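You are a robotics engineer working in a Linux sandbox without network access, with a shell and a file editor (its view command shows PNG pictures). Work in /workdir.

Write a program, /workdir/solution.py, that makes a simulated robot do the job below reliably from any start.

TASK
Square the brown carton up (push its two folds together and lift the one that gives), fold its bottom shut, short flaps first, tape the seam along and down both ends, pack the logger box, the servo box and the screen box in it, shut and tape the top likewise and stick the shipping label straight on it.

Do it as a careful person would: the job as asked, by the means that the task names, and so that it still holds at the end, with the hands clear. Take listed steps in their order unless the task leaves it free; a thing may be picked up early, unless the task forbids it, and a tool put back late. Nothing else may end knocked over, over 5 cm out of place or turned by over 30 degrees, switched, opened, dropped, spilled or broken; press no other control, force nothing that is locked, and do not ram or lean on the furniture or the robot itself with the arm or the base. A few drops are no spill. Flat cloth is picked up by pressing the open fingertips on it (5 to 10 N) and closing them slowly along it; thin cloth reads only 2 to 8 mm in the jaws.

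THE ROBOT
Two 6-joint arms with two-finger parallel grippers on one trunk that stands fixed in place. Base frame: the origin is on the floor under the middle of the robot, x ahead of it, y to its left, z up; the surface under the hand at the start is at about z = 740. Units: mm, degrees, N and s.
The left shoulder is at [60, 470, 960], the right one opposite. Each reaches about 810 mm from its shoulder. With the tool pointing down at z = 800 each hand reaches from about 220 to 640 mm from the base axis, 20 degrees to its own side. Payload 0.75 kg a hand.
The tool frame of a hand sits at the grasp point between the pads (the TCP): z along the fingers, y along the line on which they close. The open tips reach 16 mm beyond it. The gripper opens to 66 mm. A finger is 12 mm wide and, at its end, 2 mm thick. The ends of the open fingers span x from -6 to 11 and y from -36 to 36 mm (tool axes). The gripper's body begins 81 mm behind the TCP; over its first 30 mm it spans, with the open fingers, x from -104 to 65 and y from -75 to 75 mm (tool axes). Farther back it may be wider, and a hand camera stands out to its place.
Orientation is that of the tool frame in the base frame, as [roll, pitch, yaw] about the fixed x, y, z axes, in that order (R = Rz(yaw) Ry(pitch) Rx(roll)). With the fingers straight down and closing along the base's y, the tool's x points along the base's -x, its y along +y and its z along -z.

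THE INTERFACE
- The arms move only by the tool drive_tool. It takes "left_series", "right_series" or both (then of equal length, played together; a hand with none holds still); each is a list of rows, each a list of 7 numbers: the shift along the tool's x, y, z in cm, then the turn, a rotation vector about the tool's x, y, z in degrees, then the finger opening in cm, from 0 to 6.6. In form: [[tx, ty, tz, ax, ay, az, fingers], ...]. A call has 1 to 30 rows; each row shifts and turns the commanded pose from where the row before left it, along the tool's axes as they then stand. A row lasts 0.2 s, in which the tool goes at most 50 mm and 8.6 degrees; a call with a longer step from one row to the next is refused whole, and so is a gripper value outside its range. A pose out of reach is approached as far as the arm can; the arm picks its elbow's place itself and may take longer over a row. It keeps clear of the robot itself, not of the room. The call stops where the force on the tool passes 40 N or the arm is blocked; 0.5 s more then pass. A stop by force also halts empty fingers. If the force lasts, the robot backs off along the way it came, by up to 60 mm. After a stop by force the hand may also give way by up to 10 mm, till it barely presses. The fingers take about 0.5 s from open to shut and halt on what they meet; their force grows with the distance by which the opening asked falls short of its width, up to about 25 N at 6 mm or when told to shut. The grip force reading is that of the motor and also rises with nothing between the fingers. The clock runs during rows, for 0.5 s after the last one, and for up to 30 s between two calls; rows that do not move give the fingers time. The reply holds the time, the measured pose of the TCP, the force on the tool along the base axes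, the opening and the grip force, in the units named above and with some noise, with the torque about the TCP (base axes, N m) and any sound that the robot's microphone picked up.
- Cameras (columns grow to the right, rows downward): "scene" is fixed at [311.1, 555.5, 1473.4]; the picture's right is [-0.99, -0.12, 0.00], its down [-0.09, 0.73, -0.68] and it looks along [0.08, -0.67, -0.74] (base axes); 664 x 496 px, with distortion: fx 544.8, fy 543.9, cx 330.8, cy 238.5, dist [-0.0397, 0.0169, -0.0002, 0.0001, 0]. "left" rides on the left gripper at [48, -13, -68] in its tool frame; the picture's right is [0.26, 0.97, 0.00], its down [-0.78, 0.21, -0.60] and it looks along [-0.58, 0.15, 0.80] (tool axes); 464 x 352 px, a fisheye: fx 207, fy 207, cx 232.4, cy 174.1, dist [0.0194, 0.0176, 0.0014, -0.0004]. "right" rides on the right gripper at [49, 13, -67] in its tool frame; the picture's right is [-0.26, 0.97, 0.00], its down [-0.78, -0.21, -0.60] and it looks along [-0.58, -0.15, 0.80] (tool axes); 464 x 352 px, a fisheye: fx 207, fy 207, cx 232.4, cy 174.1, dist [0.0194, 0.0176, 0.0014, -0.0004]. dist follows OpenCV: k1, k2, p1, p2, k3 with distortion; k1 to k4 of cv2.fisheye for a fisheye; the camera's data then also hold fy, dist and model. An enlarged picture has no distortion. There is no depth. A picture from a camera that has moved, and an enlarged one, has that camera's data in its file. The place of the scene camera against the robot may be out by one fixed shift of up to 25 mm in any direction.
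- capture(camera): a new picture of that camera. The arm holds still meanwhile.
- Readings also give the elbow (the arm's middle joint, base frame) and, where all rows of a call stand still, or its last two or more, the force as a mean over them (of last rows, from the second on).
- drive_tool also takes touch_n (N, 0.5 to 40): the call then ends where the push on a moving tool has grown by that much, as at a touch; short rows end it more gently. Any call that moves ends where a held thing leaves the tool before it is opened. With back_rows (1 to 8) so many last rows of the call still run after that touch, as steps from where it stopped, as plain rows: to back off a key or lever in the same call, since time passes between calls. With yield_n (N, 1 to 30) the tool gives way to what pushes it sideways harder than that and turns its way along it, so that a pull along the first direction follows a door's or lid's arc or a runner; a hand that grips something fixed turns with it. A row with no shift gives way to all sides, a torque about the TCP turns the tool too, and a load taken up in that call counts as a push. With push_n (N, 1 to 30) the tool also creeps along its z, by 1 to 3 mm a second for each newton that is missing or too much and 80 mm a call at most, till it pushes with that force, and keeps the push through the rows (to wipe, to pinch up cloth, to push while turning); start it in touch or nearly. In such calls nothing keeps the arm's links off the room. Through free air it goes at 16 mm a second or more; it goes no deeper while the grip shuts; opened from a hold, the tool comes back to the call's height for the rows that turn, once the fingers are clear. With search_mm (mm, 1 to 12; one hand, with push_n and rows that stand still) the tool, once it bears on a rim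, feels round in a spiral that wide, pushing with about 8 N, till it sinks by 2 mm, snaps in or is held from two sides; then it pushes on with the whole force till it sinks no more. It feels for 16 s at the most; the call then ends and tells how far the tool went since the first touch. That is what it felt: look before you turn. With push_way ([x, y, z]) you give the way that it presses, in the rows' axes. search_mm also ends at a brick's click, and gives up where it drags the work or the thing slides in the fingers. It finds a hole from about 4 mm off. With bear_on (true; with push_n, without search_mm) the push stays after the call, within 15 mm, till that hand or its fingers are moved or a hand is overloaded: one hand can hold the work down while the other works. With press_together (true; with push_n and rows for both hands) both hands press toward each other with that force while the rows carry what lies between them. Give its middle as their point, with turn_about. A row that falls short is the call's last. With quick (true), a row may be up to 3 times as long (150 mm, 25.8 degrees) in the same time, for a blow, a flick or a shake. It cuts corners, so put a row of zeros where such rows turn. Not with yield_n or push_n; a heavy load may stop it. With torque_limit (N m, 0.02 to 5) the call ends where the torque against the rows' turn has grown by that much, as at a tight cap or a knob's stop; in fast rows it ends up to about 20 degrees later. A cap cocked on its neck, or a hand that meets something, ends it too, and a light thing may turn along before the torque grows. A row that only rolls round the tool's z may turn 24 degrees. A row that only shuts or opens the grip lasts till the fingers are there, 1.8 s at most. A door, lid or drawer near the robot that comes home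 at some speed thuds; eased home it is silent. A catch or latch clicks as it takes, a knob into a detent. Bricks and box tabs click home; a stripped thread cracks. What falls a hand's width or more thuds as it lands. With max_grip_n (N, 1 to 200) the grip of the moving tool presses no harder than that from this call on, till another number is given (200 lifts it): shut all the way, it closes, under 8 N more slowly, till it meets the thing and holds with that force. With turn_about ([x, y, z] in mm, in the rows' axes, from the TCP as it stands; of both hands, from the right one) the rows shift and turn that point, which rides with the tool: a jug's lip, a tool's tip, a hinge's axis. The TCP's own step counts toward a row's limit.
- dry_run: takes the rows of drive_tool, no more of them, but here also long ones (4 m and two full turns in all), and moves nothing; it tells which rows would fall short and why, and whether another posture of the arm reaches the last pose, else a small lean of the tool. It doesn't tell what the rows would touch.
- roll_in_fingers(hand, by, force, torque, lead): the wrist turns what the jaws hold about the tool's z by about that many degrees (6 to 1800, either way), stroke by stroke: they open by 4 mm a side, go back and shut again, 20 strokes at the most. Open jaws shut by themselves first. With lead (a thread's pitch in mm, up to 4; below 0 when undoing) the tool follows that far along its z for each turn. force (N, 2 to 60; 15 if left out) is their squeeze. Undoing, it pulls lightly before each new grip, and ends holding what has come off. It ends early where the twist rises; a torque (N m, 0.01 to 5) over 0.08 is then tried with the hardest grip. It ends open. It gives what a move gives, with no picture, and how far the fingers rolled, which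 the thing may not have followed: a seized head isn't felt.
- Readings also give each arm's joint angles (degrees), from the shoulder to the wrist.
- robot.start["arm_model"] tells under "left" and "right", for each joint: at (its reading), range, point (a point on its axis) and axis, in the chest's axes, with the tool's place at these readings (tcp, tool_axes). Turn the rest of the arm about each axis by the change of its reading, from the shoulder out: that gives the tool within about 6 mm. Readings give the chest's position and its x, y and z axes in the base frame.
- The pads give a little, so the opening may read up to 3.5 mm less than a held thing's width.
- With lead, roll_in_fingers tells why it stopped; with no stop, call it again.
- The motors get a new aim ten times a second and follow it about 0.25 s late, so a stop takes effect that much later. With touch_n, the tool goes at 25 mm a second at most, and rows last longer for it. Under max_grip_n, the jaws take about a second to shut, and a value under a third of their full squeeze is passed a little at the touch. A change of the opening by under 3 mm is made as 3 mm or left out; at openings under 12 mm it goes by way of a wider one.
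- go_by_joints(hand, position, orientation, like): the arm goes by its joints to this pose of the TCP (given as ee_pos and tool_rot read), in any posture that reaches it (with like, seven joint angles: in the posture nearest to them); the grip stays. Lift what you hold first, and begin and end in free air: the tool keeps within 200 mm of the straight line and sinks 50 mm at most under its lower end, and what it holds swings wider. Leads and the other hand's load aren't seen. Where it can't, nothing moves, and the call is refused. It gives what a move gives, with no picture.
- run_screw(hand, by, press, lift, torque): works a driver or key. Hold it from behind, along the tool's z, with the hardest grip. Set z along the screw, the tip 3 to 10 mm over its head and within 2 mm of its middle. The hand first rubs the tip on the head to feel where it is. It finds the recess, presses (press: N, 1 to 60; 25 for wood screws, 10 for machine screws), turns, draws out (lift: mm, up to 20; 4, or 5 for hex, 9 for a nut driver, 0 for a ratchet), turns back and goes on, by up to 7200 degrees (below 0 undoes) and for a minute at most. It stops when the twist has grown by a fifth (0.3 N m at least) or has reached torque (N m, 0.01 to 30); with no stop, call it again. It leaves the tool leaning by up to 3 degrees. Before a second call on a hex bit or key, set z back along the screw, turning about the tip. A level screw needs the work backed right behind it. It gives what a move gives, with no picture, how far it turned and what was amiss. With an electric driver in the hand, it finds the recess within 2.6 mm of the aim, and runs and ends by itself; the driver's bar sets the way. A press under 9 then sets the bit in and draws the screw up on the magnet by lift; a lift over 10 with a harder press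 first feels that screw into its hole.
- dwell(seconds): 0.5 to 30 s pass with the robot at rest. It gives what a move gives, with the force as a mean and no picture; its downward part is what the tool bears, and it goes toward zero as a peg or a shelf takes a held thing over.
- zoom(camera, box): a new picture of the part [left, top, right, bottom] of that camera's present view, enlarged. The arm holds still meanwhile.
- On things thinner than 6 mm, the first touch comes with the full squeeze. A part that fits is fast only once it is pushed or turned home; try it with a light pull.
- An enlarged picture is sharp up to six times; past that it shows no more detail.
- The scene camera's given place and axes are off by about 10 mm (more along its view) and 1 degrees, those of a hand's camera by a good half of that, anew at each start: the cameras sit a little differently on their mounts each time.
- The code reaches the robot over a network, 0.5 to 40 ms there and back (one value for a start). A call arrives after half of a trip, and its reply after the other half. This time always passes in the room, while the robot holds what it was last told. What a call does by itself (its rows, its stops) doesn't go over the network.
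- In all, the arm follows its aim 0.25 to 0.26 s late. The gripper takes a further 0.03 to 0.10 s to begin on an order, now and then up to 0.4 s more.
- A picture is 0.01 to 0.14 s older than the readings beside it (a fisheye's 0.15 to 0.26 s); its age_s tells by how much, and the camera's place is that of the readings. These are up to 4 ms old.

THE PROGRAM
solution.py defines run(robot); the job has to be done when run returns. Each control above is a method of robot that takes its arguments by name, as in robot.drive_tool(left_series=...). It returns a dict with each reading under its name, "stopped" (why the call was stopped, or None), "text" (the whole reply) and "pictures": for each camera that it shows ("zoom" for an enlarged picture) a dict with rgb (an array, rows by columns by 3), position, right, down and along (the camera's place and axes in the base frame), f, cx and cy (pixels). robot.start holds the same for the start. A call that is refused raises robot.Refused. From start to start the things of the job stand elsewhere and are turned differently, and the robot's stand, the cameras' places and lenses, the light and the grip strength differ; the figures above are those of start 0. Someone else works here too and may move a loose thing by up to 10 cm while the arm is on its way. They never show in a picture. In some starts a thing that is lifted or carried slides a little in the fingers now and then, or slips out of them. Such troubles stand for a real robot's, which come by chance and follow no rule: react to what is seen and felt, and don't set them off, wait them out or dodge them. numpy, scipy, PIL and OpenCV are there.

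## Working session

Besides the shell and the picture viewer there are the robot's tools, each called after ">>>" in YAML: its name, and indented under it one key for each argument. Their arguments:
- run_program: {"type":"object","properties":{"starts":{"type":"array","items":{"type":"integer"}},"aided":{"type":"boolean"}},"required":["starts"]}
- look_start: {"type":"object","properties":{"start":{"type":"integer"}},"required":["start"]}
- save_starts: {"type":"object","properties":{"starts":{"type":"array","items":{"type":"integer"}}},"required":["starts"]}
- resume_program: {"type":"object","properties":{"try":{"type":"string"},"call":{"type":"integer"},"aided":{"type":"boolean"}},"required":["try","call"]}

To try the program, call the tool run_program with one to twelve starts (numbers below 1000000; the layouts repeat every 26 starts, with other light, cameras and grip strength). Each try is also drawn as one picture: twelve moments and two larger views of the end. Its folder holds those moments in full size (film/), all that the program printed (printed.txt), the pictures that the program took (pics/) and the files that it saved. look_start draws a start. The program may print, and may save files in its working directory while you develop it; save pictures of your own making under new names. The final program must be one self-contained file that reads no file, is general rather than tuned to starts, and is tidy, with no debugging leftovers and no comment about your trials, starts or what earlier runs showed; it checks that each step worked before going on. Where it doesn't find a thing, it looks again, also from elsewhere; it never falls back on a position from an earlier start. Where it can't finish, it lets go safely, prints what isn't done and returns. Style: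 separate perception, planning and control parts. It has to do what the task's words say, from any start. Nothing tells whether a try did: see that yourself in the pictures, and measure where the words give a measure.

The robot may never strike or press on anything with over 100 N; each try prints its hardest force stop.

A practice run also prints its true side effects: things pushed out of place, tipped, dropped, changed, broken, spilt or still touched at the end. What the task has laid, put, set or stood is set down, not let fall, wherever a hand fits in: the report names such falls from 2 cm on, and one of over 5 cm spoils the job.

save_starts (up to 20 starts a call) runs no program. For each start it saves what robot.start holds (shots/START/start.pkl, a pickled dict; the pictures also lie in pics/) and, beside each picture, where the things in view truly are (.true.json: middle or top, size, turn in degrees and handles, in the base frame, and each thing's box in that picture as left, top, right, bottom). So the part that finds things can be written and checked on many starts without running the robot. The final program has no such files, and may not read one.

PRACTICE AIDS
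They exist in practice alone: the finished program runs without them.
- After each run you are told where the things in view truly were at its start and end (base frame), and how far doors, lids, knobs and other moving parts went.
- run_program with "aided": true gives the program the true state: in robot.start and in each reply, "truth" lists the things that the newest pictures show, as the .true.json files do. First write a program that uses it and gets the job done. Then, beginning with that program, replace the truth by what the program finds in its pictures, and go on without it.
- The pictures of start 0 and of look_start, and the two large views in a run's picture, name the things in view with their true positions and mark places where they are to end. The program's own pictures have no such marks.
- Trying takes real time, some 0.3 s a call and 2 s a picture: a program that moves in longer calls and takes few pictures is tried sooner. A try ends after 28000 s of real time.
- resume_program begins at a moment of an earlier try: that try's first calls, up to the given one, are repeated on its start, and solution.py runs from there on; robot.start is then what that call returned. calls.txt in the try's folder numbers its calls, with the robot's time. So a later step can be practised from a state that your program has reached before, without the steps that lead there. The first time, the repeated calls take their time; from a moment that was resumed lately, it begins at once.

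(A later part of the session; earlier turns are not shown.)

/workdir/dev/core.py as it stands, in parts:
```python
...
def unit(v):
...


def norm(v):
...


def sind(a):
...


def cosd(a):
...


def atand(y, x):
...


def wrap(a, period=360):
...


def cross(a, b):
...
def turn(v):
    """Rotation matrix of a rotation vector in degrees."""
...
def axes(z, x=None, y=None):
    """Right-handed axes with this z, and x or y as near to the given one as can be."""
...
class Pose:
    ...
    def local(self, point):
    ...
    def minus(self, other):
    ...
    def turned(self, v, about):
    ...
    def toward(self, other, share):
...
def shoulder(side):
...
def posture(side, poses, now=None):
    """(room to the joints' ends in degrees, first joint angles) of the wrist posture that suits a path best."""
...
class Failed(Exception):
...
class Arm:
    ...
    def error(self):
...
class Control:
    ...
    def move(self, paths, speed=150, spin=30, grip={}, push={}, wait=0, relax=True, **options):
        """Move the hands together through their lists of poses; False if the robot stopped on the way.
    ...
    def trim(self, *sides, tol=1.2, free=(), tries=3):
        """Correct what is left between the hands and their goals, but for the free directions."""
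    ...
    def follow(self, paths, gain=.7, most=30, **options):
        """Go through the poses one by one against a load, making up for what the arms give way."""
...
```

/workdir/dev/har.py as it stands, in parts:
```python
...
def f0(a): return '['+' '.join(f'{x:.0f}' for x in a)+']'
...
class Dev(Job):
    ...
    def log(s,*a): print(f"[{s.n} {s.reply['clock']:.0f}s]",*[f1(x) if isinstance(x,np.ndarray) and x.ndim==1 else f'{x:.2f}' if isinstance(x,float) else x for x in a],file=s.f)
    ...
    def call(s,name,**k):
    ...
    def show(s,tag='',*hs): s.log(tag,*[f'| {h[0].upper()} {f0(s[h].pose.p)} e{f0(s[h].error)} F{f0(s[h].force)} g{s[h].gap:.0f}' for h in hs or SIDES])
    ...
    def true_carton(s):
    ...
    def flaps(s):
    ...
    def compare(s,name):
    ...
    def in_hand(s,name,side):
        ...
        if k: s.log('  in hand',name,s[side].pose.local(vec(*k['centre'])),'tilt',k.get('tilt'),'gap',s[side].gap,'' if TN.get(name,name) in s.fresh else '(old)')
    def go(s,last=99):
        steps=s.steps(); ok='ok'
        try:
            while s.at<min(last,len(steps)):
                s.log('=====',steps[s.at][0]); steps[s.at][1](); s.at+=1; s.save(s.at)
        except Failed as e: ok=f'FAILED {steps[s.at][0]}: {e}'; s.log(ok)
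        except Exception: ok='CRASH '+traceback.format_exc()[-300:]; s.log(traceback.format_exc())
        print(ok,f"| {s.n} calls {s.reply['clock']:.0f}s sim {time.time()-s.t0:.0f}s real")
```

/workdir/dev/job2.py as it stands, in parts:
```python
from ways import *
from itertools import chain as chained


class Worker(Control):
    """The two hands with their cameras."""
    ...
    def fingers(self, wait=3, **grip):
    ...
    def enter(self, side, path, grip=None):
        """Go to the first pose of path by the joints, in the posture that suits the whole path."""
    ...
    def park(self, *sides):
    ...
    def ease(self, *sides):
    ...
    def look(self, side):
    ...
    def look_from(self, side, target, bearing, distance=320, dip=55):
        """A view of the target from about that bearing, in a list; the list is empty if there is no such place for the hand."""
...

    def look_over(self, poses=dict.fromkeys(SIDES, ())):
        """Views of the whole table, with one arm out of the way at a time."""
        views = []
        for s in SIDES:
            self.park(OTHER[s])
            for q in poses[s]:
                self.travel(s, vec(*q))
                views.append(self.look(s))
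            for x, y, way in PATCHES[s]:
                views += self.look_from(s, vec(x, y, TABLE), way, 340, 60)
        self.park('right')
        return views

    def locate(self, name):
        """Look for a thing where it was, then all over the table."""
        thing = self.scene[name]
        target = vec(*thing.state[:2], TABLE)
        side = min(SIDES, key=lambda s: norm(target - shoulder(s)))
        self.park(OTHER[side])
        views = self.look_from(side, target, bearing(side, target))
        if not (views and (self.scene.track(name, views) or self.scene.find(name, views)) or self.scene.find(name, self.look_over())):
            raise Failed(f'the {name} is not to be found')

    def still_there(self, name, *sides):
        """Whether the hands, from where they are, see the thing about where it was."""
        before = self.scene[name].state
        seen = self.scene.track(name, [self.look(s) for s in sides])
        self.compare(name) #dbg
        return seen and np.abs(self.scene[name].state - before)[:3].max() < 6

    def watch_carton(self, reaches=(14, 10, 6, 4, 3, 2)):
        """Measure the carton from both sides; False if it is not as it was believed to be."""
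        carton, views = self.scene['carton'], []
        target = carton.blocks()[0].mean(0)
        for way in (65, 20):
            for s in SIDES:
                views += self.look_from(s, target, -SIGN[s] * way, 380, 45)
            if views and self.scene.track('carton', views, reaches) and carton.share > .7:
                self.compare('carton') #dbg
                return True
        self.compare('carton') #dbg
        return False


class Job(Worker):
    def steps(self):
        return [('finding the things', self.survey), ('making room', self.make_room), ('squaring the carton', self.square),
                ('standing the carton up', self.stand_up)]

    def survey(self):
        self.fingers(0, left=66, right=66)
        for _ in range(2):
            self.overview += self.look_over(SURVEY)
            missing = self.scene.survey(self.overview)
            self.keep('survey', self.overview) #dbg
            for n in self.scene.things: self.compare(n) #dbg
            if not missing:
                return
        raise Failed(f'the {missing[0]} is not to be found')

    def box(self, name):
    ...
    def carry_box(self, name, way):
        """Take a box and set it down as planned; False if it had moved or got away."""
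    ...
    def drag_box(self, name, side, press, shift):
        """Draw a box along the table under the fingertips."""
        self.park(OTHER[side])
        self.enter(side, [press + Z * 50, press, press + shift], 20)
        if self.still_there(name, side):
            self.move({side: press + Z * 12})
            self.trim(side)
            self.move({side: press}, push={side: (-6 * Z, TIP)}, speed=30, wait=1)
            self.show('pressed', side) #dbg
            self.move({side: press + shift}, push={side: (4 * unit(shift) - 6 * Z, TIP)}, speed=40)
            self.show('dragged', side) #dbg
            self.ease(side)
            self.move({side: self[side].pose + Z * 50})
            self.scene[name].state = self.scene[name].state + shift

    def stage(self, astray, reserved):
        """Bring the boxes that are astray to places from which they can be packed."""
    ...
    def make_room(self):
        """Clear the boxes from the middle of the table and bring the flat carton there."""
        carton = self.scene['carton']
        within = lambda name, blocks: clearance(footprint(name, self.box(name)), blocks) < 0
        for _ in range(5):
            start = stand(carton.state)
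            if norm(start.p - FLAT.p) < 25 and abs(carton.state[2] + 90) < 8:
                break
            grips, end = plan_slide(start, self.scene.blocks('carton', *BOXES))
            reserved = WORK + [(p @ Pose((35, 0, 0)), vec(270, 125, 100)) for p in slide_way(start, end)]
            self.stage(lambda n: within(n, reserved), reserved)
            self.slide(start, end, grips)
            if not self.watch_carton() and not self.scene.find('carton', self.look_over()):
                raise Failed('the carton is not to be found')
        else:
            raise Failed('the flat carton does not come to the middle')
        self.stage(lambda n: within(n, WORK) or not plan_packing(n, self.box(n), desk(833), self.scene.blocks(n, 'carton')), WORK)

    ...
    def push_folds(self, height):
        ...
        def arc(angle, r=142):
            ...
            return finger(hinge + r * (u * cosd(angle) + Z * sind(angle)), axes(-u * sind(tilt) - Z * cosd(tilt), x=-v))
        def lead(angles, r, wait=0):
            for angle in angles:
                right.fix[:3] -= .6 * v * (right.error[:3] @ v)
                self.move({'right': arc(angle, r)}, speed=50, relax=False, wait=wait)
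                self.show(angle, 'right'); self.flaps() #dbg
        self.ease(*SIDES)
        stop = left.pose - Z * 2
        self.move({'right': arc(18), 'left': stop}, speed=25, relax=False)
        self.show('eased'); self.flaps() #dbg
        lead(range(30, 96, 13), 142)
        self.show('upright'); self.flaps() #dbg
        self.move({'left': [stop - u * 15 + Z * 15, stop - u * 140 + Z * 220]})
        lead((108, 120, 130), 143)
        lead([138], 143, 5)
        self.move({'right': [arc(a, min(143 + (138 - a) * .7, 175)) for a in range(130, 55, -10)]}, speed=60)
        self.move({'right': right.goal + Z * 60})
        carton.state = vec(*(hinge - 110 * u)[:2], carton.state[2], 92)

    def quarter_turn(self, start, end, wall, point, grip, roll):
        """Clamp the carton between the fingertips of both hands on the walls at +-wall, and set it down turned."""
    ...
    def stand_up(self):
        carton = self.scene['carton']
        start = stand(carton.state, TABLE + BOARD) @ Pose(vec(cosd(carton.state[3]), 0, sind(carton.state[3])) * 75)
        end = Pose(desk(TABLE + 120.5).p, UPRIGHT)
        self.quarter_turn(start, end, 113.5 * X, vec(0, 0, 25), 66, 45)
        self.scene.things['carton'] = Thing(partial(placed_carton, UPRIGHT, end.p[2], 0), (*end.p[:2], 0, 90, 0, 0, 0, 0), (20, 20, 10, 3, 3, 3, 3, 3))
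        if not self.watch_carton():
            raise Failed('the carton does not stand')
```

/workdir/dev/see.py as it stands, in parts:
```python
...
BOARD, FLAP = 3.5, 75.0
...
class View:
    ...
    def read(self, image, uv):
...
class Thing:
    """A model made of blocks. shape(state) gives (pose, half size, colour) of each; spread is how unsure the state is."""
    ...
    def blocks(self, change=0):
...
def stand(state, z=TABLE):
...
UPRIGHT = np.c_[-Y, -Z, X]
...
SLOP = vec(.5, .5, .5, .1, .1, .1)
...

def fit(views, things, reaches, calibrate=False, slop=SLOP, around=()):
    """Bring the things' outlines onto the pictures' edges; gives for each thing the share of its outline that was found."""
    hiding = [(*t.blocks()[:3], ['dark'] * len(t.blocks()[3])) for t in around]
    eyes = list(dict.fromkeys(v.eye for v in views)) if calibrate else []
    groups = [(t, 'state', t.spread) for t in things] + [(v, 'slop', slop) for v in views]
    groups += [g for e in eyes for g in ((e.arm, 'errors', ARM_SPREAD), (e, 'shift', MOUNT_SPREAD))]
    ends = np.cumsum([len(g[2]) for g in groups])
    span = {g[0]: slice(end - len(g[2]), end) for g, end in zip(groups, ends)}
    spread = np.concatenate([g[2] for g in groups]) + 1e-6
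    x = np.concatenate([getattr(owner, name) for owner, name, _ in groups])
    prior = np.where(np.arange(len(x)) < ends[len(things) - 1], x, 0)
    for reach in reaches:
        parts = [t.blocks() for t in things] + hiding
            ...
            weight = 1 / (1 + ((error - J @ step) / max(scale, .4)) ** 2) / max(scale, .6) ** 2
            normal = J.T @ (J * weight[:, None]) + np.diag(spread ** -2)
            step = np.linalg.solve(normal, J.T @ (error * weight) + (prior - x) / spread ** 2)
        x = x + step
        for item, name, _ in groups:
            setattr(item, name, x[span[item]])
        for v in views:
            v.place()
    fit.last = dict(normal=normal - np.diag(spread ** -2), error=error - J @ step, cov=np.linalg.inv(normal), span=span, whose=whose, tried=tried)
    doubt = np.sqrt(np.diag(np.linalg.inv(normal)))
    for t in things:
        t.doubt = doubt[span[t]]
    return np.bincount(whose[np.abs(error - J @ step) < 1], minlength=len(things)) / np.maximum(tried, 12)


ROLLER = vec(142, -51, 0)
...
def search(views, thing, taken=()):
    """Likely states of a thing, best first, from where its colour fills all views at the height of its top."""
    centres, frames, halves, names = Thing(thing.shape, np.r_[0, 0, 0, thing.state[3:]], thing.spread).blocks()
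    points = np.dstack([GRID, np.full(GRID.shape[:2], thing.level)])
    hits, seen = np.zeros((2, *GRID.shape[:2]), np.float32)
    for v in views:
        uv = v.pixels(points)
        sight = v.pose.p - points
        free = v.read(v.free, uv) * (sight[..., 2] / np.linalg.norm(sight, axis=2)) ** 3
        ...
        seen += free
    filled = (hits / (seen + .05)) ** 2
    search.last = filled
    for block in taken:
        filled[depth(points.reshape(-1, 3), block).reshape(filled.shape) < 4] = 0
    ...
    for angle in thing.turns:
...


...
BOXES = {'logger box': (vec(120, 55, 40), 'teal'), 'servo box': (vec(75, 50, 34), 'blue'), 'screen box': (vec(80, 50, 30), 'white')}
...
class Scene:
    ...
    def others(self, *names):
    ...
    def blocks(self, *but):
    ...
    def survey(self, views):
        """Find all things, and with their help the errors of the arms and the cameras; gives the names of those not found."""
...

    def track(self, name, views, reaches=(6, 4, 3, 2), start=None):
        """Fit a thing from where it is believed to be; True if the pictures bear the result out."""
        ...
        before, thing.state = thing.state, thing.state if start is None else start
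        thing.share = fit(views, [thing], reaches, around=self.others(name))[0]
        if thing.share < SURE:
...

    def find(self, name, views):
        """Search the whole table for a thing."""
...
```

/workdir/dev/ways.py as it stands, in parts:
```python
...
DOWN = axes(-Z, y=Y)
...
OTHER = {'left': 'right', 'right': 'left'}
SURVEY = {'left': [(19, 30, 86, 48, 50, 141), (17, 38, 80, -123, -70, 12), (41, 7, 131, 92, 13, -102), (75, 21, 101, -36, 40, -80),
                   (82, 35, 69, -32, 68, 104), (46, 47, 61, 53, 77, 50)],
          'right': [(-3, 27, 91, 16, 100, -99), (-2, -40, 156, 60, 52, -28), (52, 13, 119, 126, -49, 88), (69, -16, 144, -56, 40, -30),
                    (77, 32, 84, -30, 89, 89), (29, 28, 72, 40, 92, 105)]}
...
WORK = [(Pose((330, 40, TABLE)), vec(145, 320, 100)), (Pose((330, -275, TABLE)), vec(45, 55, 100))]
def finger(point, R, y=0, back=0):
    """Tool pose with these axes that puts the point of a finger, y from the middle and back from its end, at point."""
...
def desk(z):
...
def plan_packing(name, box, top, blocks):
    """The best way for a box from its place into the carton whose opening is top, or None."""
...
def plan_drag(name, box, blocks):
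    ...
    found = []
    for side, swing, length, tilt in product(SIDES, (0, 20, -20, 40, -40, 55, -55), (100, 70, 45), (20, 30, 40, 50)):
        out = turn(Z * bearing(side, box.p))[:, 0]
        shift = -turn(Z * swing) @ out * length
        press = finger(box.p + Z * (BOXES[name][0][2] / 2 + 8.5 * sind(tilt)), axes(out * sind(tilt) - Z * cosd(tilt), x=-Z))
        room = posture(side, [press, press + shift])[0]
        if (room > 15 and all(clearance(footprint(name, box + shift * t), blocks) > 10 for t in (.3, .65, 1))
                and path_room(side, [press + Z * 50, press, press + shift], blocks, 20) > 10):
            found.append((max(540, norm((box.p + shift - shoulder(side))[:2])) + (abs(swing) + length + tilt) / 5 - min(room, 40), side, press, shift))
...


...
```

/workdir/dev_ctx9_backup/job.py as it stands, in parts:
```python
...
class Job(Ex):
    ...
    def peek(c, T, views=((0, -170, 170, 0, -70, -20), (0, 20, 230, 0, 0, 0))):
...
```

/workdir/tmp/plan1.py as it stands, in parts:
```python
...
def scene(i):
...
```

```bash
cd /workdir
python - <<'E'
p='dev/ways.py'; s=open(p).read()
s=s.replace('''    for side, swing, length, tilt in product(SIDES, (0, 20, -20, 40, -40, 55, -55), (100, 70, 45), (20, 30, 40, 50)):''','''    for side, swing, length, tilt, roll in product(SIDES, (0, 20, -20, 40, -40, 55, -55), (100, 70, 45), (20, 30, 40, 50), (1, -1)):''')
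s=s.replace('''        press = finger(box.p + Z * (BOXES[name][0][2] / 2 + 8.5 * sind(tilt)), axes(out * sind(tilt) - Z * cosd(tilt), x=-Z))''','''        press = finger(box.p - unit(shift) * 12 + Z * (BOXES[name][0][2] / 2 + 2 * sind(tilt)), axes(out * sind(tilt) - Z * cosd(tilt), y=roll * Z))''')
s=s.replace("press + shift], blocks, 20) > 10","press + shift], blocks, 0) > 10")
s+='''

HALF_WIDTH, HALF_LENGTH = 76.75, 111.75
PINCH = [(135, 56, 56, 32, 38, 66), (116, 56, 55, 30, 38, 66), (106, 57, 54, 28, 38, 66), (95, 58, 49, 26, 38, 66),
         (85, 60, 44, 24, 38, 66), (77, 61, 35, 22, 38, 66), (70, 62, 27, 20, 38, 66), (66, 62, 18, 20, 38, 66),
         (63, 62, 8, 20, 38, 66), (60, 63, -3, 20, 38, 66), (58, 67, -4, 20, 40, 60), (57, 71, -4, 20, 41, 50),
         (56, 73, -4, 20, 42, 40), (55, 73, -4, 20, 43, 29), (54, 73, -4, 20, 44, 19), (52, 73, -4, 20, 46, 9)]


def bench(z):
    """Where the opening has to be for the tape gun to reach along the seam and down both ends."""
    return stand((333, -160, -52) if z > 870 else (326, -110, -48), z)


def flap_point(side, angle, r=FLAP, a=0, off=0):
    """Point on the outer face of the near (-1) or far (1) long flap, r from its crease and a along the seam."""
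    return vec(side * (HALF_WIDTH - r * sind(angle) + (1.75 + off) * cosd(angle)), a, r * cosd(angle) + (1.75 + off) * sind(angle))


def across(slope):
    """Axes of the left hand when it points over the near long wall, sloping down."""
    return axes(X * cosd(slope) - Z * sind(slope), x=Y)


def iron(point, back=0, slope=24.7):
    """The open left hand with the outer face of its lower finger lying level on point."""
    return finger(point, across(slope), -35 - .4 * back, back)


def pinch(side, a, b, z, lean, roll, gap):
    """A hand at its end of the opening: the inner finger on the short flap, the outer one beyond the near flap."""
    out, up = SIGN[side] * Y, Z * cosd(roll) + X * sind(roll)
    R = axes(-up * cosd(lean) - out * sind(lean), x=-out)
    return finger(vec(-b, SIGN[side] * a, z) - (gap / 2 + 2) * cross(Y, up), R)


def plan_carry(start, end, lift):
    """Poses of the right hand that carry the open carton by its far flap, and that grasp."""
    def way(grasp):
        return [start @ grasp + Z * 70, start @ grasp] + [start.toward(end, k / 4) @ grasp + Z * lift for k in range(5)] + [end @ grasp]
    grasps = [finger(vec(HALF_WIDTH, 0, 42), axes(Y * sind(lean) - Z * cosd(lean), y=s * X)) for s in (1, -1) for lean in (0, 15, 30)]
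    grasp = max(grasps, key=lambda g: min(25, posture('right', way(g))[0]) - g.R[2, 2])
    return way(grasp), grasp


GUN_GRASP = Pose((-42, -17, -4), DOWN)
HANG = 37.5
GUN_HELD = Pose((-42, 18, 23), turn(Y * HANG) @ DOWN)


def rolling(a, z, pitch):
    """The tape gun over the opening with its roller a along the seam and at height z."""
    x, y = Y * cosd(pitch) - Z * sind(pitch), Y * sind(pitch) + Z * cosd(pitch)
    R = np.c_[x, y, cross(x, y)]
    return Pose(vec(0, a, z) - R @ ROLLER, R)
'''
open(p,'w').write(s)

p='dev/see.py'; s=open(p).read()
s=s.replace('''    def track(self, name, views, reaches=(6, 4, 3, 2), start=None):''','''    def set_carton(self, attitude, height, lower, state):
        spread = (20, 20, 10, 2, 6, 6, 6, 6)
        self.things['carton'] = Thing(partial(placed_carton, attitude, height, lower), state, spread, height, range(int(state[2]) - 45, int(state[2]) + 46, 5))

    def track(self, name, views, reaches=(6, 4, 3, 2), start=None, doubt=1):''')
s=s.replace("fit(views, [thing], reaches, around=self.others(name))[0]","fit(views, [thing], reaches, around=self.others(name), doubt=doubt)[0]")
s=s.replace("slop=SLOP, around=()):","slop=SLOP, around=(), doubt=1):").replace("groups = [(t, 'state', t.spread) for","groups = [(t, 'state', t.spread * doubt) for")
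s=s.replace('''    doubt = np.sqrt(np.diag(np.linalg.inv(normal)))
    for t in things:
        t.doubt = doubt[span[t]]
''','')
s=s.replace("whose=whose, tried=tried)\n","whose=whose, tried=tried) #dbg\n").replace("    search.last = filled\n","")
open(p,'w').write(s)

p='dev/job2.py'; s=open(p).read()
s=s.replace("press, press + shift], 20)","press, press + shift], 0)")
s=s.replace('''        def lead(angles, r, wait=0):
            for angle in angles:
                right.fix[:3] -= .6 * v * (right.error[:3] @ v)
                self.move({'right': arc(angle, r)}, speed=50, relax=False, wait=wait)
                self.show(angle, 'right'); self.flaps() #dbg
        self.ease(*SIDES)
        stop = left.pose - Z * 2
        self.move({'right': arc(18), 'left': stop}, speed=25, relax=False)
        self.show('eased'); self.flaps() #dbg
        lead(range(30, 96, 13), 142)
        self.show('upright'); self.flaps() #dbg
''','''        def lead(angles):
            for angle in angles:
                right.fix[:3] -= .4 * v * (right.error[:3] @ v)
                self.move({'right': arc(angle)}, speed=50, relax=False)
        self.ease(*SIDES)
        stop = left.pose - Z * 2
        for angle, force in ((18, 12), (28, 9), (40, 4), (52, 0)):
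            self.move({'right': arc(angle), 'left': stop}, push={s: (SIGN[s] * force * u, TIP) for s in SIDES}, speed=30, relax=False)
            self.show(angle); self.flaps() #dbg
        lead((66, 80, 95))
        self.show('upright'); self.flaps() #dbg
''')
s=s.replace('''        lead((108, 120, 130), 143)
        lead([138], 143, 5)
''','''        lead((108, 120, 130, 138))
        self.show('over'); self.flaps() #dbg
        self.call('dwell', seconds=20)
''')
a=s.index("        self.scene.things['carton'] = Thing(partial(placed")
s=s[:a]+'''        self.scene.set_carton(UPRIGHT, end.p[2], 0, (*end.p[:2], 0, 90, 0, 0, 0, 0))
        self.locate_carton()

    def opening(self):
        """Frame in the middle of the upper creases: x toward the far long wall, y along the seam."""
        carton = self.scene['carton']
        return stand(carton.state, carton.level + 45.5)

    def approach(self, paths, grip):
        """Bring the hands to the start of their paths, given in the opening's frame, and see that the carton is still there."""
        for _ in range(3):
            for s, path in paths.items():
                self.enter(s, [self.opening() @ p for p in path], grip[s])
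            if self.still_there('carton', *paths, doubt=.1):
                return self.opening()
            self.locate_carton()
        raise Failed('the carton does not stay in its place')

    def fold_flaps(self):
        """Fold the short flaps, and the near long flap over them so that it keeps them down."""
        carton = self.scene['carton']
        top = self.approach({s: [pinch(s, 160, 56, 110, 32, 38, 66)] + [pinch(s, *p) for p in PINCH] for s in SIDES}, dict.fromkeys(SIDES, 66))
        self.move({s: [top @ pinch(s, 160, 56, 70, 32, 38, 66), top @ pinch(s, *PINCH[0])] for s in SIDES})
        self.trim(*SIDES)
        for step in PINCH[1:]:
            if not self.follow({s: [top @ pinch(s, *step)] for s in SIDES}, speed=60, grip=dict.fromkeys(SIDES, step[5])):
                raise Failed('the short flaps jam')
            if step[0] in (85, 63, 60, 56, 52): self.show(step[0]); self.flaps() #dbg
        press = lambda angle, lift=0: top @ iron(flap_point(-1, angle, a=25) + Z * lift, 20, 23)
        self.leave_pinch('left', top)
        carton.state[4:] = 40, 85, 0, 85
        self.enter('left', [press(39, 80) + top.R[:, 1] * 130, press(39, 30), press(39), press(90)], 66)
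        self.move({'left': [press(39, 30), press(39, 10)]})
        self.trim('left')
        self.move({'left': press(41)}, push={'left': (-7 * Z, SOLE)}, speed=30, relax=False)
        self.show('held'); self.flaps() #dbg
        self.leave_pinch('right', top)
        self.follow({'left': [press(angle) for angle in range(50, 91, 10)]}, speed=60)
        self.show('ironed'); self.flaps() #dbg
        self.call('dwell', seconds=15)
        self.ease('left')
        self.move({'left': [press(70), press(55), press(45, 10), press(45, 60)]}, speed=50)
        self.move({'left': press(45, 100) + top.R[:, 1] * 130})
        carton.state[4:] = 48, 80, 0, 80
        self.locate_carton()

    def leave_pinch(self, side, top):
        arm, out = self[side], SIGN[side] * top.R[:, 1]
        arm.ease()
        pose = arm.pose + arm.pose.R[:, 1] * np.sign(arm.pose.R[2, 1]) * 22 + top.R @ vec(3, 0, 3)
        self.move({side: pose}, grip={side: 56}, speed=50, wait=1)
        pose += top.R @ vec(15, 0, 6)
        self.move({side: pose}, speed=60)
        self.trim(side, tol=2, tries=1)
        self.move({side: [pose + out * 50 + Z * 3, pose + out * 120 + Z * 15, pose + out * 140 + Z * 100]}, speed=100)

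    def carry(self, end, loaded=False):
        """Move the open carton by its far flap till its opening is at end."""
        arm, carton = self['right'], self.scene['carton']
        for _ in range(4):
            miss = self.opening().minus(end)
            if norm(miss[:3]) < 10 and abs(miss[5]) < 4:
                return
            lift = 4 if loaded else 10
            path, grasp = plan_carry(self.opening(), end, lift)
            self.park('left')
            top = self.approach({'right': [self.opening().inv() @ p for p in path]}, {'right': 36})
            path, grasp = plan_carry(top, end, lift)
            self.move({'right': path[1] + Z * 45})
            self.trim('right')
            self.move({'right': path[1]}, speed=80)
            self.trim('right')
            self.fingers(5, right=1)
            self.log('pinched', arm.gap, arm.squeeze) #dbg
            arm.load = (.09, grasp.local(-45 * Z))
            self.move({'right': path[2:-1]}, speed=80)
            self.trim('right', free=[Z])
            arm.load = (0, Z)
            self.move({'right': path[-1]}, speed=40)
            self.fingers(right=30)
            self.move({'right': path[-1] + Z * 80}, speed=100)
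            carton.state[:3] = *end.p[:2], atand(end.R[1, 0], end.R[0, 0])
            self.locate_carton()
        raise Failed('the carton does not come to its place')

    def shut_long_flaps(self):
        """Fold both long flaps down and leave the left hand on them."""
        upright = axes(-Z, x=-Y)
        pin = lambda angle, off=0: finger(flap_point(-1, angle, 55, -40, off), across(40), -2)
        hook = lambda angle, off=0: finger(flap_point(1, angle, 59, 70, off), upright, 18 * upright[0, 1])
        hold = lambda x, lift=0: iron(vec(x, -40, 2 + lift))
        top = self.approach({'left': [pin(45, 20) + Z * 100, pin(45), pin(90), hold(38)], 'right': [hook(0, 10) + Z * 100, hook(0), hook(45), hook(90)]},
                            {'left': 0, 'right': 36})
        near, far = self.scene['carton'].state[[4, 6]]
        self.move({'left': top @ pin(min(near, 45), 14), 'right': top @ hook(0, 10) + Z * 30})
        self.trim(*SIDES)
        self.follow({'left': [top @ pin(angle) for angle in range(45, 91, 15)]}, speed=40)
        self.move({'left': None}, push={'left': (-8 * Z, TIP)}, wait=1, relax=False)
        self.show('pinned'); self.flaps() #dbg
        self.move({'right': top @ hook(0, 10)}, speed=60)
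        self.follow({'right': [top @ hook(angle) for angle in range(0, 91, 10)]}, speed=50)
        self.move({'right': None}, push={'right': (-8 * Z, TIP)}, wait=1, relax=False)
        self.show('both'); self.flaps() #dbg
        self.ease('left')
        self.move({'left': top @ pin(90, 30)}, speed=60)
        self.move({'left': [top @ hold(-30, 25), top @ hold(38, 20)]}, grip={'left': 66}, speed=100)
        self.trim('left')
        self.move({'left': top @ hold(38)}, push={'left': (-10 * Z, SOLE)}, speed=30, relax=False)
        self.ease('right')
        self.move({'right': [self['right'].goal + Z * 40, self['right'].goal + Z * 130 + top.R[:, 0] * 90]}, speed=80)
        self.scene['carton'].state[4:] = 90
        self.show('left only'); self.flaps() #dbg
        self.scene.track('carton', self.look_from('right', top.p, 20, 300, 55), doubt=.3)
        self.compare('carton') #dbg

    def take_gun(self):
        arm, gun = self['right'], self.scene['tape gun']
        for _ in range(3):
            self.enter('right', [stand(gun.state, TABLE + 29) @ GUN_GRASP + Z * z for z in (110, 0)], 44)
            if self.still_there('tape gun', 'right', doubt=.3):
                break
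            self.locate('tape gun', ['right'])
        self.gun_grasp = grasp = stand(gun.state, TABLE + 29) @ GUN_GRASP
        self.move({'right': grasp + Z * 45})
        self.trim('right')
        self.move({'right': grasp}, speed=50)
        self.trim('right')
        self.fingers(4, right=0)
        self.log('gap', arm.gap); self.look('right') #dbg
        arm.load = (.33, GUN_HELD.at(25, -5, 0))
        self.move({'right': grasp + Z * 150}, speed=50)
        self.gun = GUN_HELD
        self.peek() #dbg

    def roller(self, top):
        return top.local((self['right'].pose @ self.gun).at(ROLLER))

    def roll(self, top, steps, speed=70):
        """Lead the gun's roller through (along, height, pitch, facing, force) in one go."""
        poses = [top @ rolling(*step[:3]) @ self.gun.inv() for step in steps]
        pushes = [-top.R @ vec(0, cosd(facing), sind(facing)) * force for *_, facing, force in steps]
        if not self.move({'right': poses}, push={'right': (pushes, self.gun.at(ROLLER))}, speed=speed, relax=False):
            raise Failed('the tape gun is stopped')
        self['right'].fix[:3] -= .6 * top.R[:, 0] * self.roller(top)[0]
        self.log('roll', np.array(steps[-1], float), self.roller(top), self['right'].force, self['right'].error[3:]) #dbg

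    def tape(self):
        """Roll tape up the far end, along the seam and down the near end, while the left hand keeps the carton down."""
        left, right, top = self['left'], self['right'], self.opening()
        hold = lambda x, a, lift=0: top @ iron(vec(x, a, 2 + lift))
        over = lambda a, z, pitch, x=0: top @ (rolling(a, z, pitch) + X * x) @ self.gun.inv()
        self.move({'right': [right.goal + Z * 110, over(60, 140, 20, 110), over(140, 70, 40, 50), over(145, 20, 72), over(138, -49, 78)]}, speed=120)
        self.trim('right')
        self.peek() #dbg
        self.roll(top, [(131, -49, 78, 0, 0), (125, -49, 79, 0, 10), (125, -48, 79, 0, 10), (125, -6, 79, 0, 11), (123, 6, 79, 30, 11),
                        (116, 12, 79, 60, 11), (105, 13.3, 79, 90, 11), (45, 13.3, 78, 90, 11)], 50)
        self.peek() #dbg
        left.ease()
        self.move({'left': left.pose + Z * 25}, speed=50)
        self.move({'left': [hold(-70, -40, 30), hold(-70, 70, 30)]}, speed=120)
        self.roll(top, [(-75, 13.3, 78, 90, 11)])
        self.move({'left': hold(25, 70, 20)}, speed=120)
        self.trim('left')
        self.move({'left': hold(25, 70)}, push={'left': (-12 * Z, SOLE)}, speed=30, relax=False)
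        self.peek() #dbg
        self.roll(top, [(-95, 10, 68, 90, 10)])
        level, a = self.roller(top)[2], -100
        while self.roller(top)[2] > level - 3.5 and self.roller(top)[1] > -130:
            a -= 4
            self.roll(top, [(a, 10, 68, 90, 10)])
        self.peek() #dbg
        _, a, z = self.roller(top)
        slip = np.degrees((np.interp(level - z, [1, 3, 5, 7, 12], [-111, -114, -117, -120, -125]) - a) / 196)
        self.log('slip', slip) #dbg
        self.gun = GUN_HELD @ Pose().turned(Z * slip, GUN_HELD.local(np.zeros(3)))
        self.roll(top, [(-126, 4, 58, 110, 5), (-129, -4, 47, 110, 4), (-128, -14, 43, 130, 4), (-125, -16, 43, 180, 9), (-121, -52, 43, 180, 11)], 50)
        self.peek() #dbg
        for pitch in (48, 52, 56, 60):
            self.roll(top, [(-121, -52, pitch, 180, 8)])
            if 'snap' in self.reply['text']:
                break
        self.peek() #dbg
        right.ease()
        self.gun = GUN_HELD
        self.move({'right': [over(-155, -46, 50), over(-155, 50, 52)]}, speed=100)
        left.ease()
        self.move({'left': left.pose + Z * 70}, speed=100)
        self.park('left')

    def return_gun(self):
        arm, grasp = self['right'], self.gun_grasp
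        hang = lambda angle: grasp + 190 * (Z * sind(angle) - grasp.R[:, 0] * (1 - cosd(angle)))
        self.move({'right': [hang(HANG) + Z * 120, hang(HANG) + Z * 20]}, speed=130)
        self.trim('right')
        self.peek() #dbg
        self.move({'right': [hang(HANG * k / 4) for k in range(4, -1, -1)]}, speed=50)
        arm.load = (0, Z)
        self.move({'right': None})
        self.fingers(right=44)
        self.move({'right': grasp + Z * 130}, speed=100)
        if not self.scene.track('tape gun', [self.look('right')], (14, 10, 6, 4, 3, 2)):
            self.locate('tape gun')
        self.compare('tape gun') #dbg

    def turn_over(self):
        carton = self.scene['carton']
        self.locate_carton()
        upended = stand((345, 0, -85), TABLE + 113.5) @ Pose(R=turn(-90 * X))
        self.quarter_turn(self.opening() - Z * 45.5, upended, 78.5 * X, vec(0, -20, 22), 46, 15)
        self.scene.set_carton(turn(-90 * X) @ UPRIGHT, upended.p[2], 0, (345, 0, -85, 90, 90, 90, 90, 90))
        self.locate_carton()
        start = stand(self.scene['carton'].state, upended.p[2]) @ Pose(R=turn(-90 * X))
        end = stand((345, 0, -85), TABLE + 47.3) @ Pose(R=turn(180 * X))
        self.quarter_turn(start, end, 78.5 * X, vec(0, 0, -25), 40, 45)
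        self.scene.set_carton(UPRIGHT, end.p[2], 90, (345, 0, -85, 90, 0, 0, 0, 0))
        self.locate_carton()

    def pack(self, name):
        for _ in range(4):
            way = plan_packing(name, self.box(name), self.opening(), self.scene.blocks(name, 'carton'))
            if way is None:
                self.stage(lambda n: n == name and not plan_packing(n, self.box(n), self.opening(), self.scene.blocks(n, 'carton')), WORK)
            elif self.carry_box(name, way):
                self.scene.known.discard(name)
                self.look(way.side); self.compare(name); self.flaps() #dbg
                return
            else:
                self.locate(name)
        raise Failed(f'the {name} does not go into the carton')

    def take_label(self):
        label = self.scene['label']
        grasp = lambda back=0, z=0: stand(label.state, TABLE + 75) @ finger(vec(-40 - back, 0, z), axes(X * cosd(10) - Z * sind(10), x=Y))
        self.park('left')
        self.locate('label', ['right'])
        self.compare('label') #dbg
        self.enter('right', [grasp(45, 20), grasp(), grasp(0, 100)], 24)
        self.look('right') #dbg
        self.move({'right': grasp(30)})
        self.trim('right')
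        self.move({'right': grasp()}, speed=40)
        self.trim('right')
        self.fingers(5, right=0)
        self.move({'right': [grasp(0, 12), grasp(20, 60), grasp(40, 110)]}, speed=60)
        self.look('right'); self.in_hand('label', 'right') #dbg

    def stick_label(self, x=31):
        top = self.opening()
        lay = lambda a, z, pitch: top @ finger(vec(x, a, z + 1.75), axes(Y * cosd(pitch) - Z * sind(pitch), x=-X))
        press = lambda a, z=0, across_seam=0: top @ finger(vec(x + across_seam, a, z + 2.5), turn(-25 * Z) @ across(40), -2)
        path = [lay(-32, 90, 10), lay(-32, 50, 10), lay(-34, 38, 12), lay(-38, 22, 20), lay(-41, 10, 25)]
        self.held['right'] = [(0, 0, 60, 45)]
        self.enter('right', path)
        self.held['right'] = ()
        self.look('right'); self.in_hand('label', 'right') #dbg
        for pose in path[1:]:
            self.move({'right': pose}, speed=40)
            self.trim('right', tries=1)
        self.enter('left', [press(50, 80), press(38), press(-38)], 0)
        self.look('left'); self.look('right') #dbg

        def dab(a, across_seam=0):
            self.move({'left': press(a, 12, across_seam)}, speed=80)
            self.trim('left', tries=1)
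            self.move({'left': press(a, 0, across_seam)}, push={'left': (-9 * Z, TIP)}, speed=30, wait=3, relax=False)

        def lift():
            self.ease('left')
            self.move({'left': self['left'].goal + Z * 15}, speed=60)
        dab(38)
        lift()
        dab(5)
        self.move({'right': lay(-41, 12, 25)}, grip={'right': 10}, wait=3)
        self.move({'right': lay(-75, 12, 25)}, speed=30)
        self.move({'right': lay(-110, 70, 25)}, speed=80)
        self.park('right')
        lift()
        for a, across_seam in ((-38, 0), (-45, -26), (-45, 26), (0, 26), (45, 26), (45, -26), (0, -26)):
            dab(a, across_seam)
            lift()
        self.move({'left': press(0, 110)})
        self.look('left'); self.label_truth(top) #dbg
        self.park('left')
'''
s=s.replace('''                ('standing the carton up', self.stand_up)]''','''                ('standing the carton up', self.stand_up), *self.closing('bottom'), ('turning the carton over', self.turn_over),
                ('bringing the carton before the robot', lambda: self.carry(desk(self.opening().p[2]))),
                *((f'packing the {name}', partial(self.pack, name)) for name in BOXES), *self.closing('top'),
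                ('finding the carton', self.locate_carton), ('taking the label', self.take_label), ('sticking the label on', self.stick_label)]

    def closing(self, end):
        return [(f'folding the short {end} flaps', self.fold_flaps),
                ('bringing the carton to the tape gun', lambda: self.carry(bench(self.opening().p[2]), end == 'top')),
                (f'folding the long {end} flaps', self.shut_long_flaps), ('taking the tape gun', self.take_gun), (f'taping the {end}', self.tape),
                ('putting the tape gun back', self.return_gun)]''')
s=s.replace('''    def look_over(self, poses=dict.fromkeys(SIDES, ())):
        """Views of the whole table, with one arm out of the way at a time."""
        views = []
        for s in SIDES:
            self.park(OTHER[s])
''','''    def look_over(self, sides=SIDES, poses=dict.fromkeys(SIDES, ())):
        """Views of the whole table, with one arm out of the way at a time."""
        views = []
        for s in sides:
            self.park(*set(sides) - {s})
''').replace("self.look_over(SURVEY)","self.look_over(SIDES, SURVEY)")
s=s.replace('''    def locate(self, name):''','''    def locate(self, name, sides=SIDES):''').replace('''        side = min(SIDES, key=lambda s: norm(target - shoulder(s)))
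        self.park(OTHER[side])''','''        side = min(sides, key=lambda s: norm(target - shoulder(s)))
        self.park(*set(sides) - {side})''').replace("self.scene.find(name, self.look_over())):\n            raise Failed(f'the {name} is","self.scene.find(name, self.look_over(sides))):\n            raise Failed(f'the {name} is")
s=s.replace("def still_there(self, name, *sides):","def still_there(self, name, *sides, doubt=1):").replace("[self.look(s) for s in sides])","[self.look(s) for s in sides], doubt=doubt)")
s=s.replace('''

class Job(Worker):''','''
    def locate_carton(self):
        if not (self.watch_carton() or self.scene.find('carton', self.look_over()) and self.watch_carton()):
            raise Failed('the carton is not to be found')


class Job(Worker):''')
s=s.replace('''            if not self.watch_carton() and not self.scene.find('carton', self.look_over()):
                raise Failed('the carton is not to be found')
''','''            self.locate_carton()
''')
s=s.replace("and carton.share > .7:","and carton.share > .6:")
s=s.replace("from itertools import chain as chained\n","from itertools import chain as chained\n\nSOLE = vec(0, -43, 0)\n")
open(p,'w').write(s)

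p='dev/har.py'; s=open(p).read()
s=s.replace("    def go(s,last=99):",'''    def peek(s):
        s.look('right')
        if not s.truth: return
        s.call('capture',camera='scene')
        t=s.truth['red tape gun']; P=s['right'].pose; p=P.local(vec(*t['centre'])); d=P.local(vec(*t['handles'][0]))-p
        pv=atand(-d[2],d[0]); ip=atand(-d[1],np.hypot(d[0],d[2]))-10.5
        J=Pose(p,turn(Y*(pv-37.5))@GUN_HELD.R@turn(Z*ip)); G=s.opening().inv()@P@J
        s.log(f"   gun p{f0(p)} pv{pv:.0f} ip{ip:.1f} roller{f0(G.at(ROLLER))} ph{atand(-G.R[2,0],G.R[1,0]):.0f} gap{s['right'].gap:.0f}",s.true_carton()[1])
    def label_truth(s,top):
        if s.truth:
            s.call('capture',camera='scene'); t=s.truth['shipping label']; P=s.true_carton()[0]
            s.log('label',P.local(vec(*t['centre'])),'yaw',wrap(t['yaw']-atand(P.R[1,0],P.R[0,0]),90),t['tilt'],t['foot_top_z'])
    def go(s,last=99):''')
open(p,'w').write(s)
E
python - <<'E'
import sys; sys.path.insert(0,'/workdir/dev')
from har import *
print(GUN_HELD.R, np.c_[(-cosd(37.5),0,sind(37.5)),Y,(-sind(37.5),0,-cosd(37.5))])
print(GUN_HELD.R-np.c_[(-cosd(37.5),0,sind(37.5)),Y,(-sind(37.5),0,-cosd(37.5))])
E
cat > solution.py <<'E'
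import sys; sys.path.insert(0,'/workdir/dev')
from har import *
def run(robot): Dev(robot).go()
E
```

```text
[[-0.8  0.  -0.6]
 [ 0.   1.   0. ]
 [ 0.6  0.  -0.8]] [[-0.8  0.  -0.6]
 [ 0.   1.   0. ]
 [ 0.6  0.  -0.8]]
[[0. 0. 0.]
 [0. 0. 0.]
 [0. 0. 0.]]
```

>>> run_program:
  starts: [0,8,13]
  aided: true

```text
start 0: the program ran to its end; ended at 477 s after 347 calls; force stops 1, the hardest at 41 N; side effects: parcel back bottom is still touched; parcel gun is still touched; parcel gun does not stay where it was left; picture: runs/096_start0/film.png
truly, at the start (base frame, mm): brown carton middle [324.0, -44.0, 742.0], turned -94.0 degrees; logger box middle [542.0, 143.0, 760.0], turned -27.0 degrees; brown carton inside top [284.0, -41.0, 818.0], turned -94.0 degrees; servo box middle [605.0, -196.0, 757.0], turned 141.0 degrees; screen box middle [520.0, -31.0, 755.0], turned 75.0 degrees; shipping label middle [539.0, -321.0, 815.0], turned -87.0 degrees; brown carton back top flap middle [396.0, -200.0, 751.0], turned to 0.0 degrees (shut 90.0, open 0.0); brown carton back wall middle [312.0, -194.0, 751.0], turned to 178.0 degrees (shut 90.0, open 0.0); brown carton back bottom flap middle [229.0, -187.0, 751.0], turned to 0.0 degrees (shut 90.0, open 0.0); brown carton front top flap middle [407.0, -51.0, 742.0], turned to 0.0 degrees (shut 90.0, open 0.0); label feeder middle [565.0, -320.0, 777.0], turned -87.0 degrees; brown carton left top flap middle [406.0, -15.0, 748.0], turned to 0.0 degrees (shut 90.0, open 0.0); brown carton left wall middle [327.0, -9.0, 748.0], turned to 2.0 degrees (shut 90.0, open 0.0); brown carton front bottom flap middle [240.0, -38.0, 742.0], turned to 0.0 degrees (shut 90.0, open 0.0); brown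 carton left bottom flap middle [247.0, -3.0, 748.0], turned to 0.0 degrees (shut 90.0, open 0.0); red tape gun middle [458.0, -501.0, 769.0], turned 3.0 degrees
truly, at the end (base frame, mm): brown carton middle [293.0, -97.0, 861.0], turned -142.0 degrees; logger box middle [542.0, 143.0, 760.0], turned -27.0 degrees; brown carton inside top [340.0, -158.0, 901.0], turned -142.0 degrees; servo box middle [605.0, -196.0, 757.0], turned 141.0 degrees; screen box middle [434.0, -377.0, 755.0], turned 14.0 degrees; shipping label middle [539.0, -321.0, 815.0], turned -87.0 degrees; brown carton left bottom flap middle [395.0, -113.0, 903.0], turned to 89.7 degrees (shut 90.0, open 0.0); red tape gun middle [173.0, -269.0, 1044.0], turned 36.0 degrees; brown carton back bottom flap middle [359.0, -192.0, 907.0], turned to 90.0 degrees (shut 90.0, open 0.0); brown carton left wall middle [426.0, -91.0, 861.0], turned to 87.4 degrees (shut 90.0, open 0.0); brown carton front bottom flap middle [317.0, -127.0, 907.0], turned to 90.0 degrees (shut 90.0, open 0.0); brown carton back wall middle [382.0, -222.0, 861.0], turned to 92.6 degrees (shut 90.0, open 0.0); brown carton right bottom flap middle [281.0, -206.0, 903.0], turned to 89.7 degrees (shut 90.0, open 0.0); brown carton left top flap middle [426.0, -91.0, 782.0], turned to 0.0 degrees (shut 90.0, open 0.0); brown carton right wall middle [250.0, -229.0, 861.0], turned to 87.4 degrees (shut 90.0, open 0.0); brown carton front top flap middle [294.0, -98.0, 778.0], turned to 2.2 degrees (shut 90.0, open 0.0)
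truly, parts that move: brown carton back top flap turns from 90 (shut) to 0 (open) degrees: 0 at the start, -0.5 to 5.6 on the way, 2 at the end; brown carton back wall turns from 90 (shut) to 0 (open) degrees: 178 at the start, 45 to 178 on the way, 92.6 at the end; brown carton back bottom flap turns from 90 (shut) to 0 (open) degrees: 0 at the start, -2 to 90.3 on the way, 90 at the end; brown carton front top flap turns from 90 (shut) to 0 (open) degrees: 0 at the start, -2.4 to 6.1 on the way, 2.2 at the end; brown carton left top flap turns from 90 (shut) to 0 (open) degrees: 0 at the start, 0 to 0 on the way, 0 at the end; brown carton left wall turns from 90 (shut) to 0 (open) degrees: 2 at the start, 2 to 135 on the way, 87.4 at the end; brown carton front bottom flap turns from 90 (shut) to 0 (open) degrees: 0 at the start, 0 to 90.3 on the way, 90 at the end; brown carton left bottom flap turns from 90 (shut) to 0 (open) degrees: 0 at the start, 0 to 95.1 on the way, 89.7 at the end
FAILED taping the bottom: the tape gun is stopped | 347 calls 477s sim 413s real

start 8: the program ran to its end; ended at 1312 s after 947 calls; force stops 0; side effects: none; picture: runs/096_start8/film.png
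truly, at the start (base frame, mm): brown carton middle [423.0, -112.0, 742.0], turned -89.0 degrees; logger box middle [317.0, 213.0, 760.0], turned 15.0 degrees; brown carton inside top [384.0, -113.0, 818.0], turned -89.0 degrees; servo box middle [456.0, 180.0, 757.0], turned -87.0 degrees; screen box middle [608.0, 67.0, 755.0], turned -126.0 degrees; shipping label middle [612.0, -223.0, 815.0], turned -118.0 degrees; brown carton left bottom flap middle [343.0, -78.0, 748.0], turned to 0.0 degrees (shut 90.0, open 0.0); brown carton front bottom flap middle [340.0, -114.0, 742.0], turned to 0.0 degrees (shut 90.0, open 0.0); brown carton left wall middle [423.0, -77.0, 748.0], turned to 2.0 degrees (shut 90.0, open 0.0); brown carton back bottom flap middle [342.0, -263.0, 751.0], turned to 0.0 degrees (shut 90.0, open 0.0); brown carton back wall middle [426.0, -262.0, 751.0], turned to 178.0 degrees (shut 90.0, open 0.0); brown carton left top flap middle [503.0, -76.0, 748.0], turned to 0.0 degrees (shut 90.0, open 0.0); brown carton front top flap middle [507.0, -111.0, 742.0], turned to 0.0 degrees (shut 90.0, open 0.0); brown carton back top flap middle [510.0, -261.0, 751.0], turned to 0.0 degrees (shut 90.0, open 0.0); label feeder middle [635.0, -235.0, 777.0], turned -118.0 degrees
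truly, at the end (base frame, mm): brown carton middle [276.0, -43.0, 787.0], turned 41.0 degrees; shipping label middle [612.0, -223.0, 815.0], turned -118.0 degrees; brown carton left top flap middle [270.0, -151.0, 829.0], turned to 90.0 degrees (shut 90.0, open 0.0); brown carton left wall middle [241.0, -176.0, 787.0], turned to 91.2 degrees (shut 90.0, open 0.0); brown carton back top flap middle [349.0, -133.0, 833.0], turned to 90.3 degrees (shut 90.0, open 0.0); brown carton back wall middle [374.0, -162.0, 787.0], turned to 88.8 degrees (shut 90.0, open 0.0); brown carton front top flap middle [301.0, -72.0, 833.0], turned to 90.2 degrees (shut 90.0, open 0.0); brown carton back bottom flap middle [349.0, -133.0, 742.0], turned to 90.0 degrees (shut 90.0, open 0.0); red tape gun middle [577.0, -476.0, 769.0], turned 1.0 degrees; brown carton right top flap middle [381.0, -54.0, 829.0], turned to 90.0 degrees (shut 90.0, open 0.0); yellow cloth middle [627.0, 392.0, 763.0], its own corners [[720.0, 402.0, 741.0], [681.0, 339.0, 741.0], [572.0, 351.0, 741.0], [597.0, 488.0, 750.0]], 22% lying open; label feeder middle [635.0, -235.0, 777.0], turned -118.0 degrees; brown carton right wall middle [410.0, -30.0, 787.0], turned to 91.2 degrees (shut 90.0, open 0.0)
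truly, parts that move: brown carton left bottom flap turns from 90 (shut) to 0 (open) degrees: 0 at the start, 0 to 93.9 on the way, 89.7 at the end; brown carton front bottom flap turns from 90 (shut) to 0 (open) degrees: 0 at the start, 0 to 90.3 on the way, 90 at the end; brown carton left wall turns from 90 (shut) to 0 (open) degrees: 2 at the start, 2 to 135 on the way, 91.2 at the end; brown carton back bottom flap turns from 90 (shut) to 0 (open) degrees: 0 at the start, -1.9 to 90.3 on the way, 90 at the end; brown carton back wall turns from 90 (shut) to 0 (open) degrees: 178 at the start, 45 to 178 on the way, 88.8 at the end; brown carton left top flap turns from 90 (shut) to 0 (open) degrees: 0 at the start, 0 to 92.1 on the way, 90 at the end; brown carton front top flap turns from 90 (shut) to 0 (open) degrees: 0 at the start, -0.2 to 90.3 on the way, 90.2 at the end; brown carton back top flap turns from 90 (shut) to 0 (open) degrees: 0 at the start, -2 to 90.3 on the way, 90.3 at the end
ok | 947 calls 1312s sim 1147s real

start 13: the program ran to its end; ended at 214 s after 164 calls; force stops 0; side effects: none; picture: runs/096_start13/film.png
truly, at the start (base frame, mm): brown carton middle [400.0, -186.0, 742.0], turned -104.0 degrees; logger box middle [416.0, 98.0, 760.0], turned 150.0 degrees; brown carton inside top [361.0, -176.0, 818.0], turned -104.0 degrees; servo box middle [609.0, 55.0, 757.0], turned -127.0 degrees; screen box middle [640.0, -103.0, 755.0], turned -38.0 degrees; shipping label middle [611.0, -282.0, 815.0], turned -85.0 degrees; brown carton front bottom flap middle [319.0, -165.0, 742.0], turned to 0.0 degrees (shut 90.0, open 0.0); brown carton left wall middle [409.0, -152.0, 748.0], turned to 2.0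 degrees (shut 90.0, open 0.0); brown carton back wall middle [362.0, -331.0, 751.0], turned to 178.0 degrees (shut 90.0, open 0.0); brown carton left bottom flap middle [331.0, -132.0, 748.0], turned to 0.0 degrees (shut 90.0, open 0.0); brown carton back bottom flap middle [281.0, -310.0, 751.0], turned to 0.0 degrees (shut 90.0, open 0.0); brown carton front top flap middle [481.0, -207.0, 742.0], turned to 0.0 degrees (shut 90.0, open 0.0); brown carton left top flap middle [486.0, -172.0, 748.0], turned to 0.0 degrees (shut 90.0, open 0.0); brown carton back top flap middle [444.0, -352.0, 751.0], turned to 0.0 degrees (shut 90.0, open 0.0); label feeder middle [637.0, -280.0, 777.0], turned -85.0 degrees; red tape gun middle [460.0, -550.0, 769.0], turned 35.0 degrees
truly, at the end (base frame, mm): brown carton middle [329.0, 76.0, 742.0], turned -89.0 degrees; logger box middle [460.0, 427.0, 760.0], turned -96.0 degrees; servo box middle [517.0, 517.0, 757.0], turned -84.0 degrees; screen box middle [630.0, -108.0, 755.0], turned -35.0 degrees; shipping label middle [611.0, -282.0, 815.0], turned -85.0 degrees; red tape gun middle [460.0, -550.0, 769.0], turned 35.0 degrees; brown carton left wall middle [329.0, 111.0, 748.0], turned to 2.0 degrees (shut 90.0, open 0.0); brown carton left bottom flap middle [249.0, 110.0, 748.0], turned to 0.0 degrees (shut 90.0, open 0.0); brown carton right wall middle [331.0, -109.0, 744.0], turned to 2.0 degrees (shut 90.0, open 0.0); brown carton right bottom flap middle [251.0, -110.0, 744.0], turned to -0.0 degrees (shut 90.0, open 0.0); brown carton left top flap middle [409.0, 112.0, 748.0], turned to 0.0 degrees (shut 90.0, open 0.0); brown carton right top flap middle [411.0, -108.0, 744.0], turned to -0.0 degrees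 (shut 90.0, open 0.0); brown carton back wall middle [331.0, -74.0, 751.0], turned to 178.0 degrees (shut 90.0, open 0.0); brown carton back bottom flap middle [247.0, -75.0, 751.0], turned to 0.0 degrees (shut 90.0, open 0.0); brown carton front bottom flap middle [245.0, 75.0, 742.0], turned to 0.0 degrees (shut 90.0, open 0.0); yellow cloth middle [627.0, 292.0, 763.0], its own corners [[720.0, 302.0, 741.0], [681.0, 239.0, 741.0], [572.0, 251.0, 741.0], [597.0, 388.0, 750.0]], 22% lying open
truly, parts that move: brown carton front bottom flap turns from 90 (shut) to 0 (open) degrees: 0 at the start, 0 to 0 on the way, 0 at the end; brown carton left wall turns from 90 (shut) to 0 (open) degrees: 2 at the start, 2 to 4.1 on the way, 2 at the end; brown carton back wall turns from 90 (shut) to 0 (open) degrees: 178 at the start, 175.9 to 178 on the way, 178 at the end; brown carton left bottom flap turns from 90 (shut) to 0 (open) degrees: 0 at the start, 0 to 0 on the way, 0 at the end; brown carton back bottom flap turns from 90 (shut) to 0 (open) degrees: 0 at the start, 0 to 0 on the way, 0 at the end; brown carton front top flap turns from 90 (shut) to 0 (open) degrees: 0 at the start, 0 to 0 on the way, 0 at the end; brown carton left top flap turns from 90 (shut) to 0 (open) degrees: 0 at the start, 0 to 0 on the way, 0 at the end; brown carton back top flap turns from 90 (shut) to 0 (open) degrees: 0 at the start, 0 to 0 on the way, 0 at the end
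FAILED making room: the screen box is not to be found | 164 calls 214s sim 152s real
```

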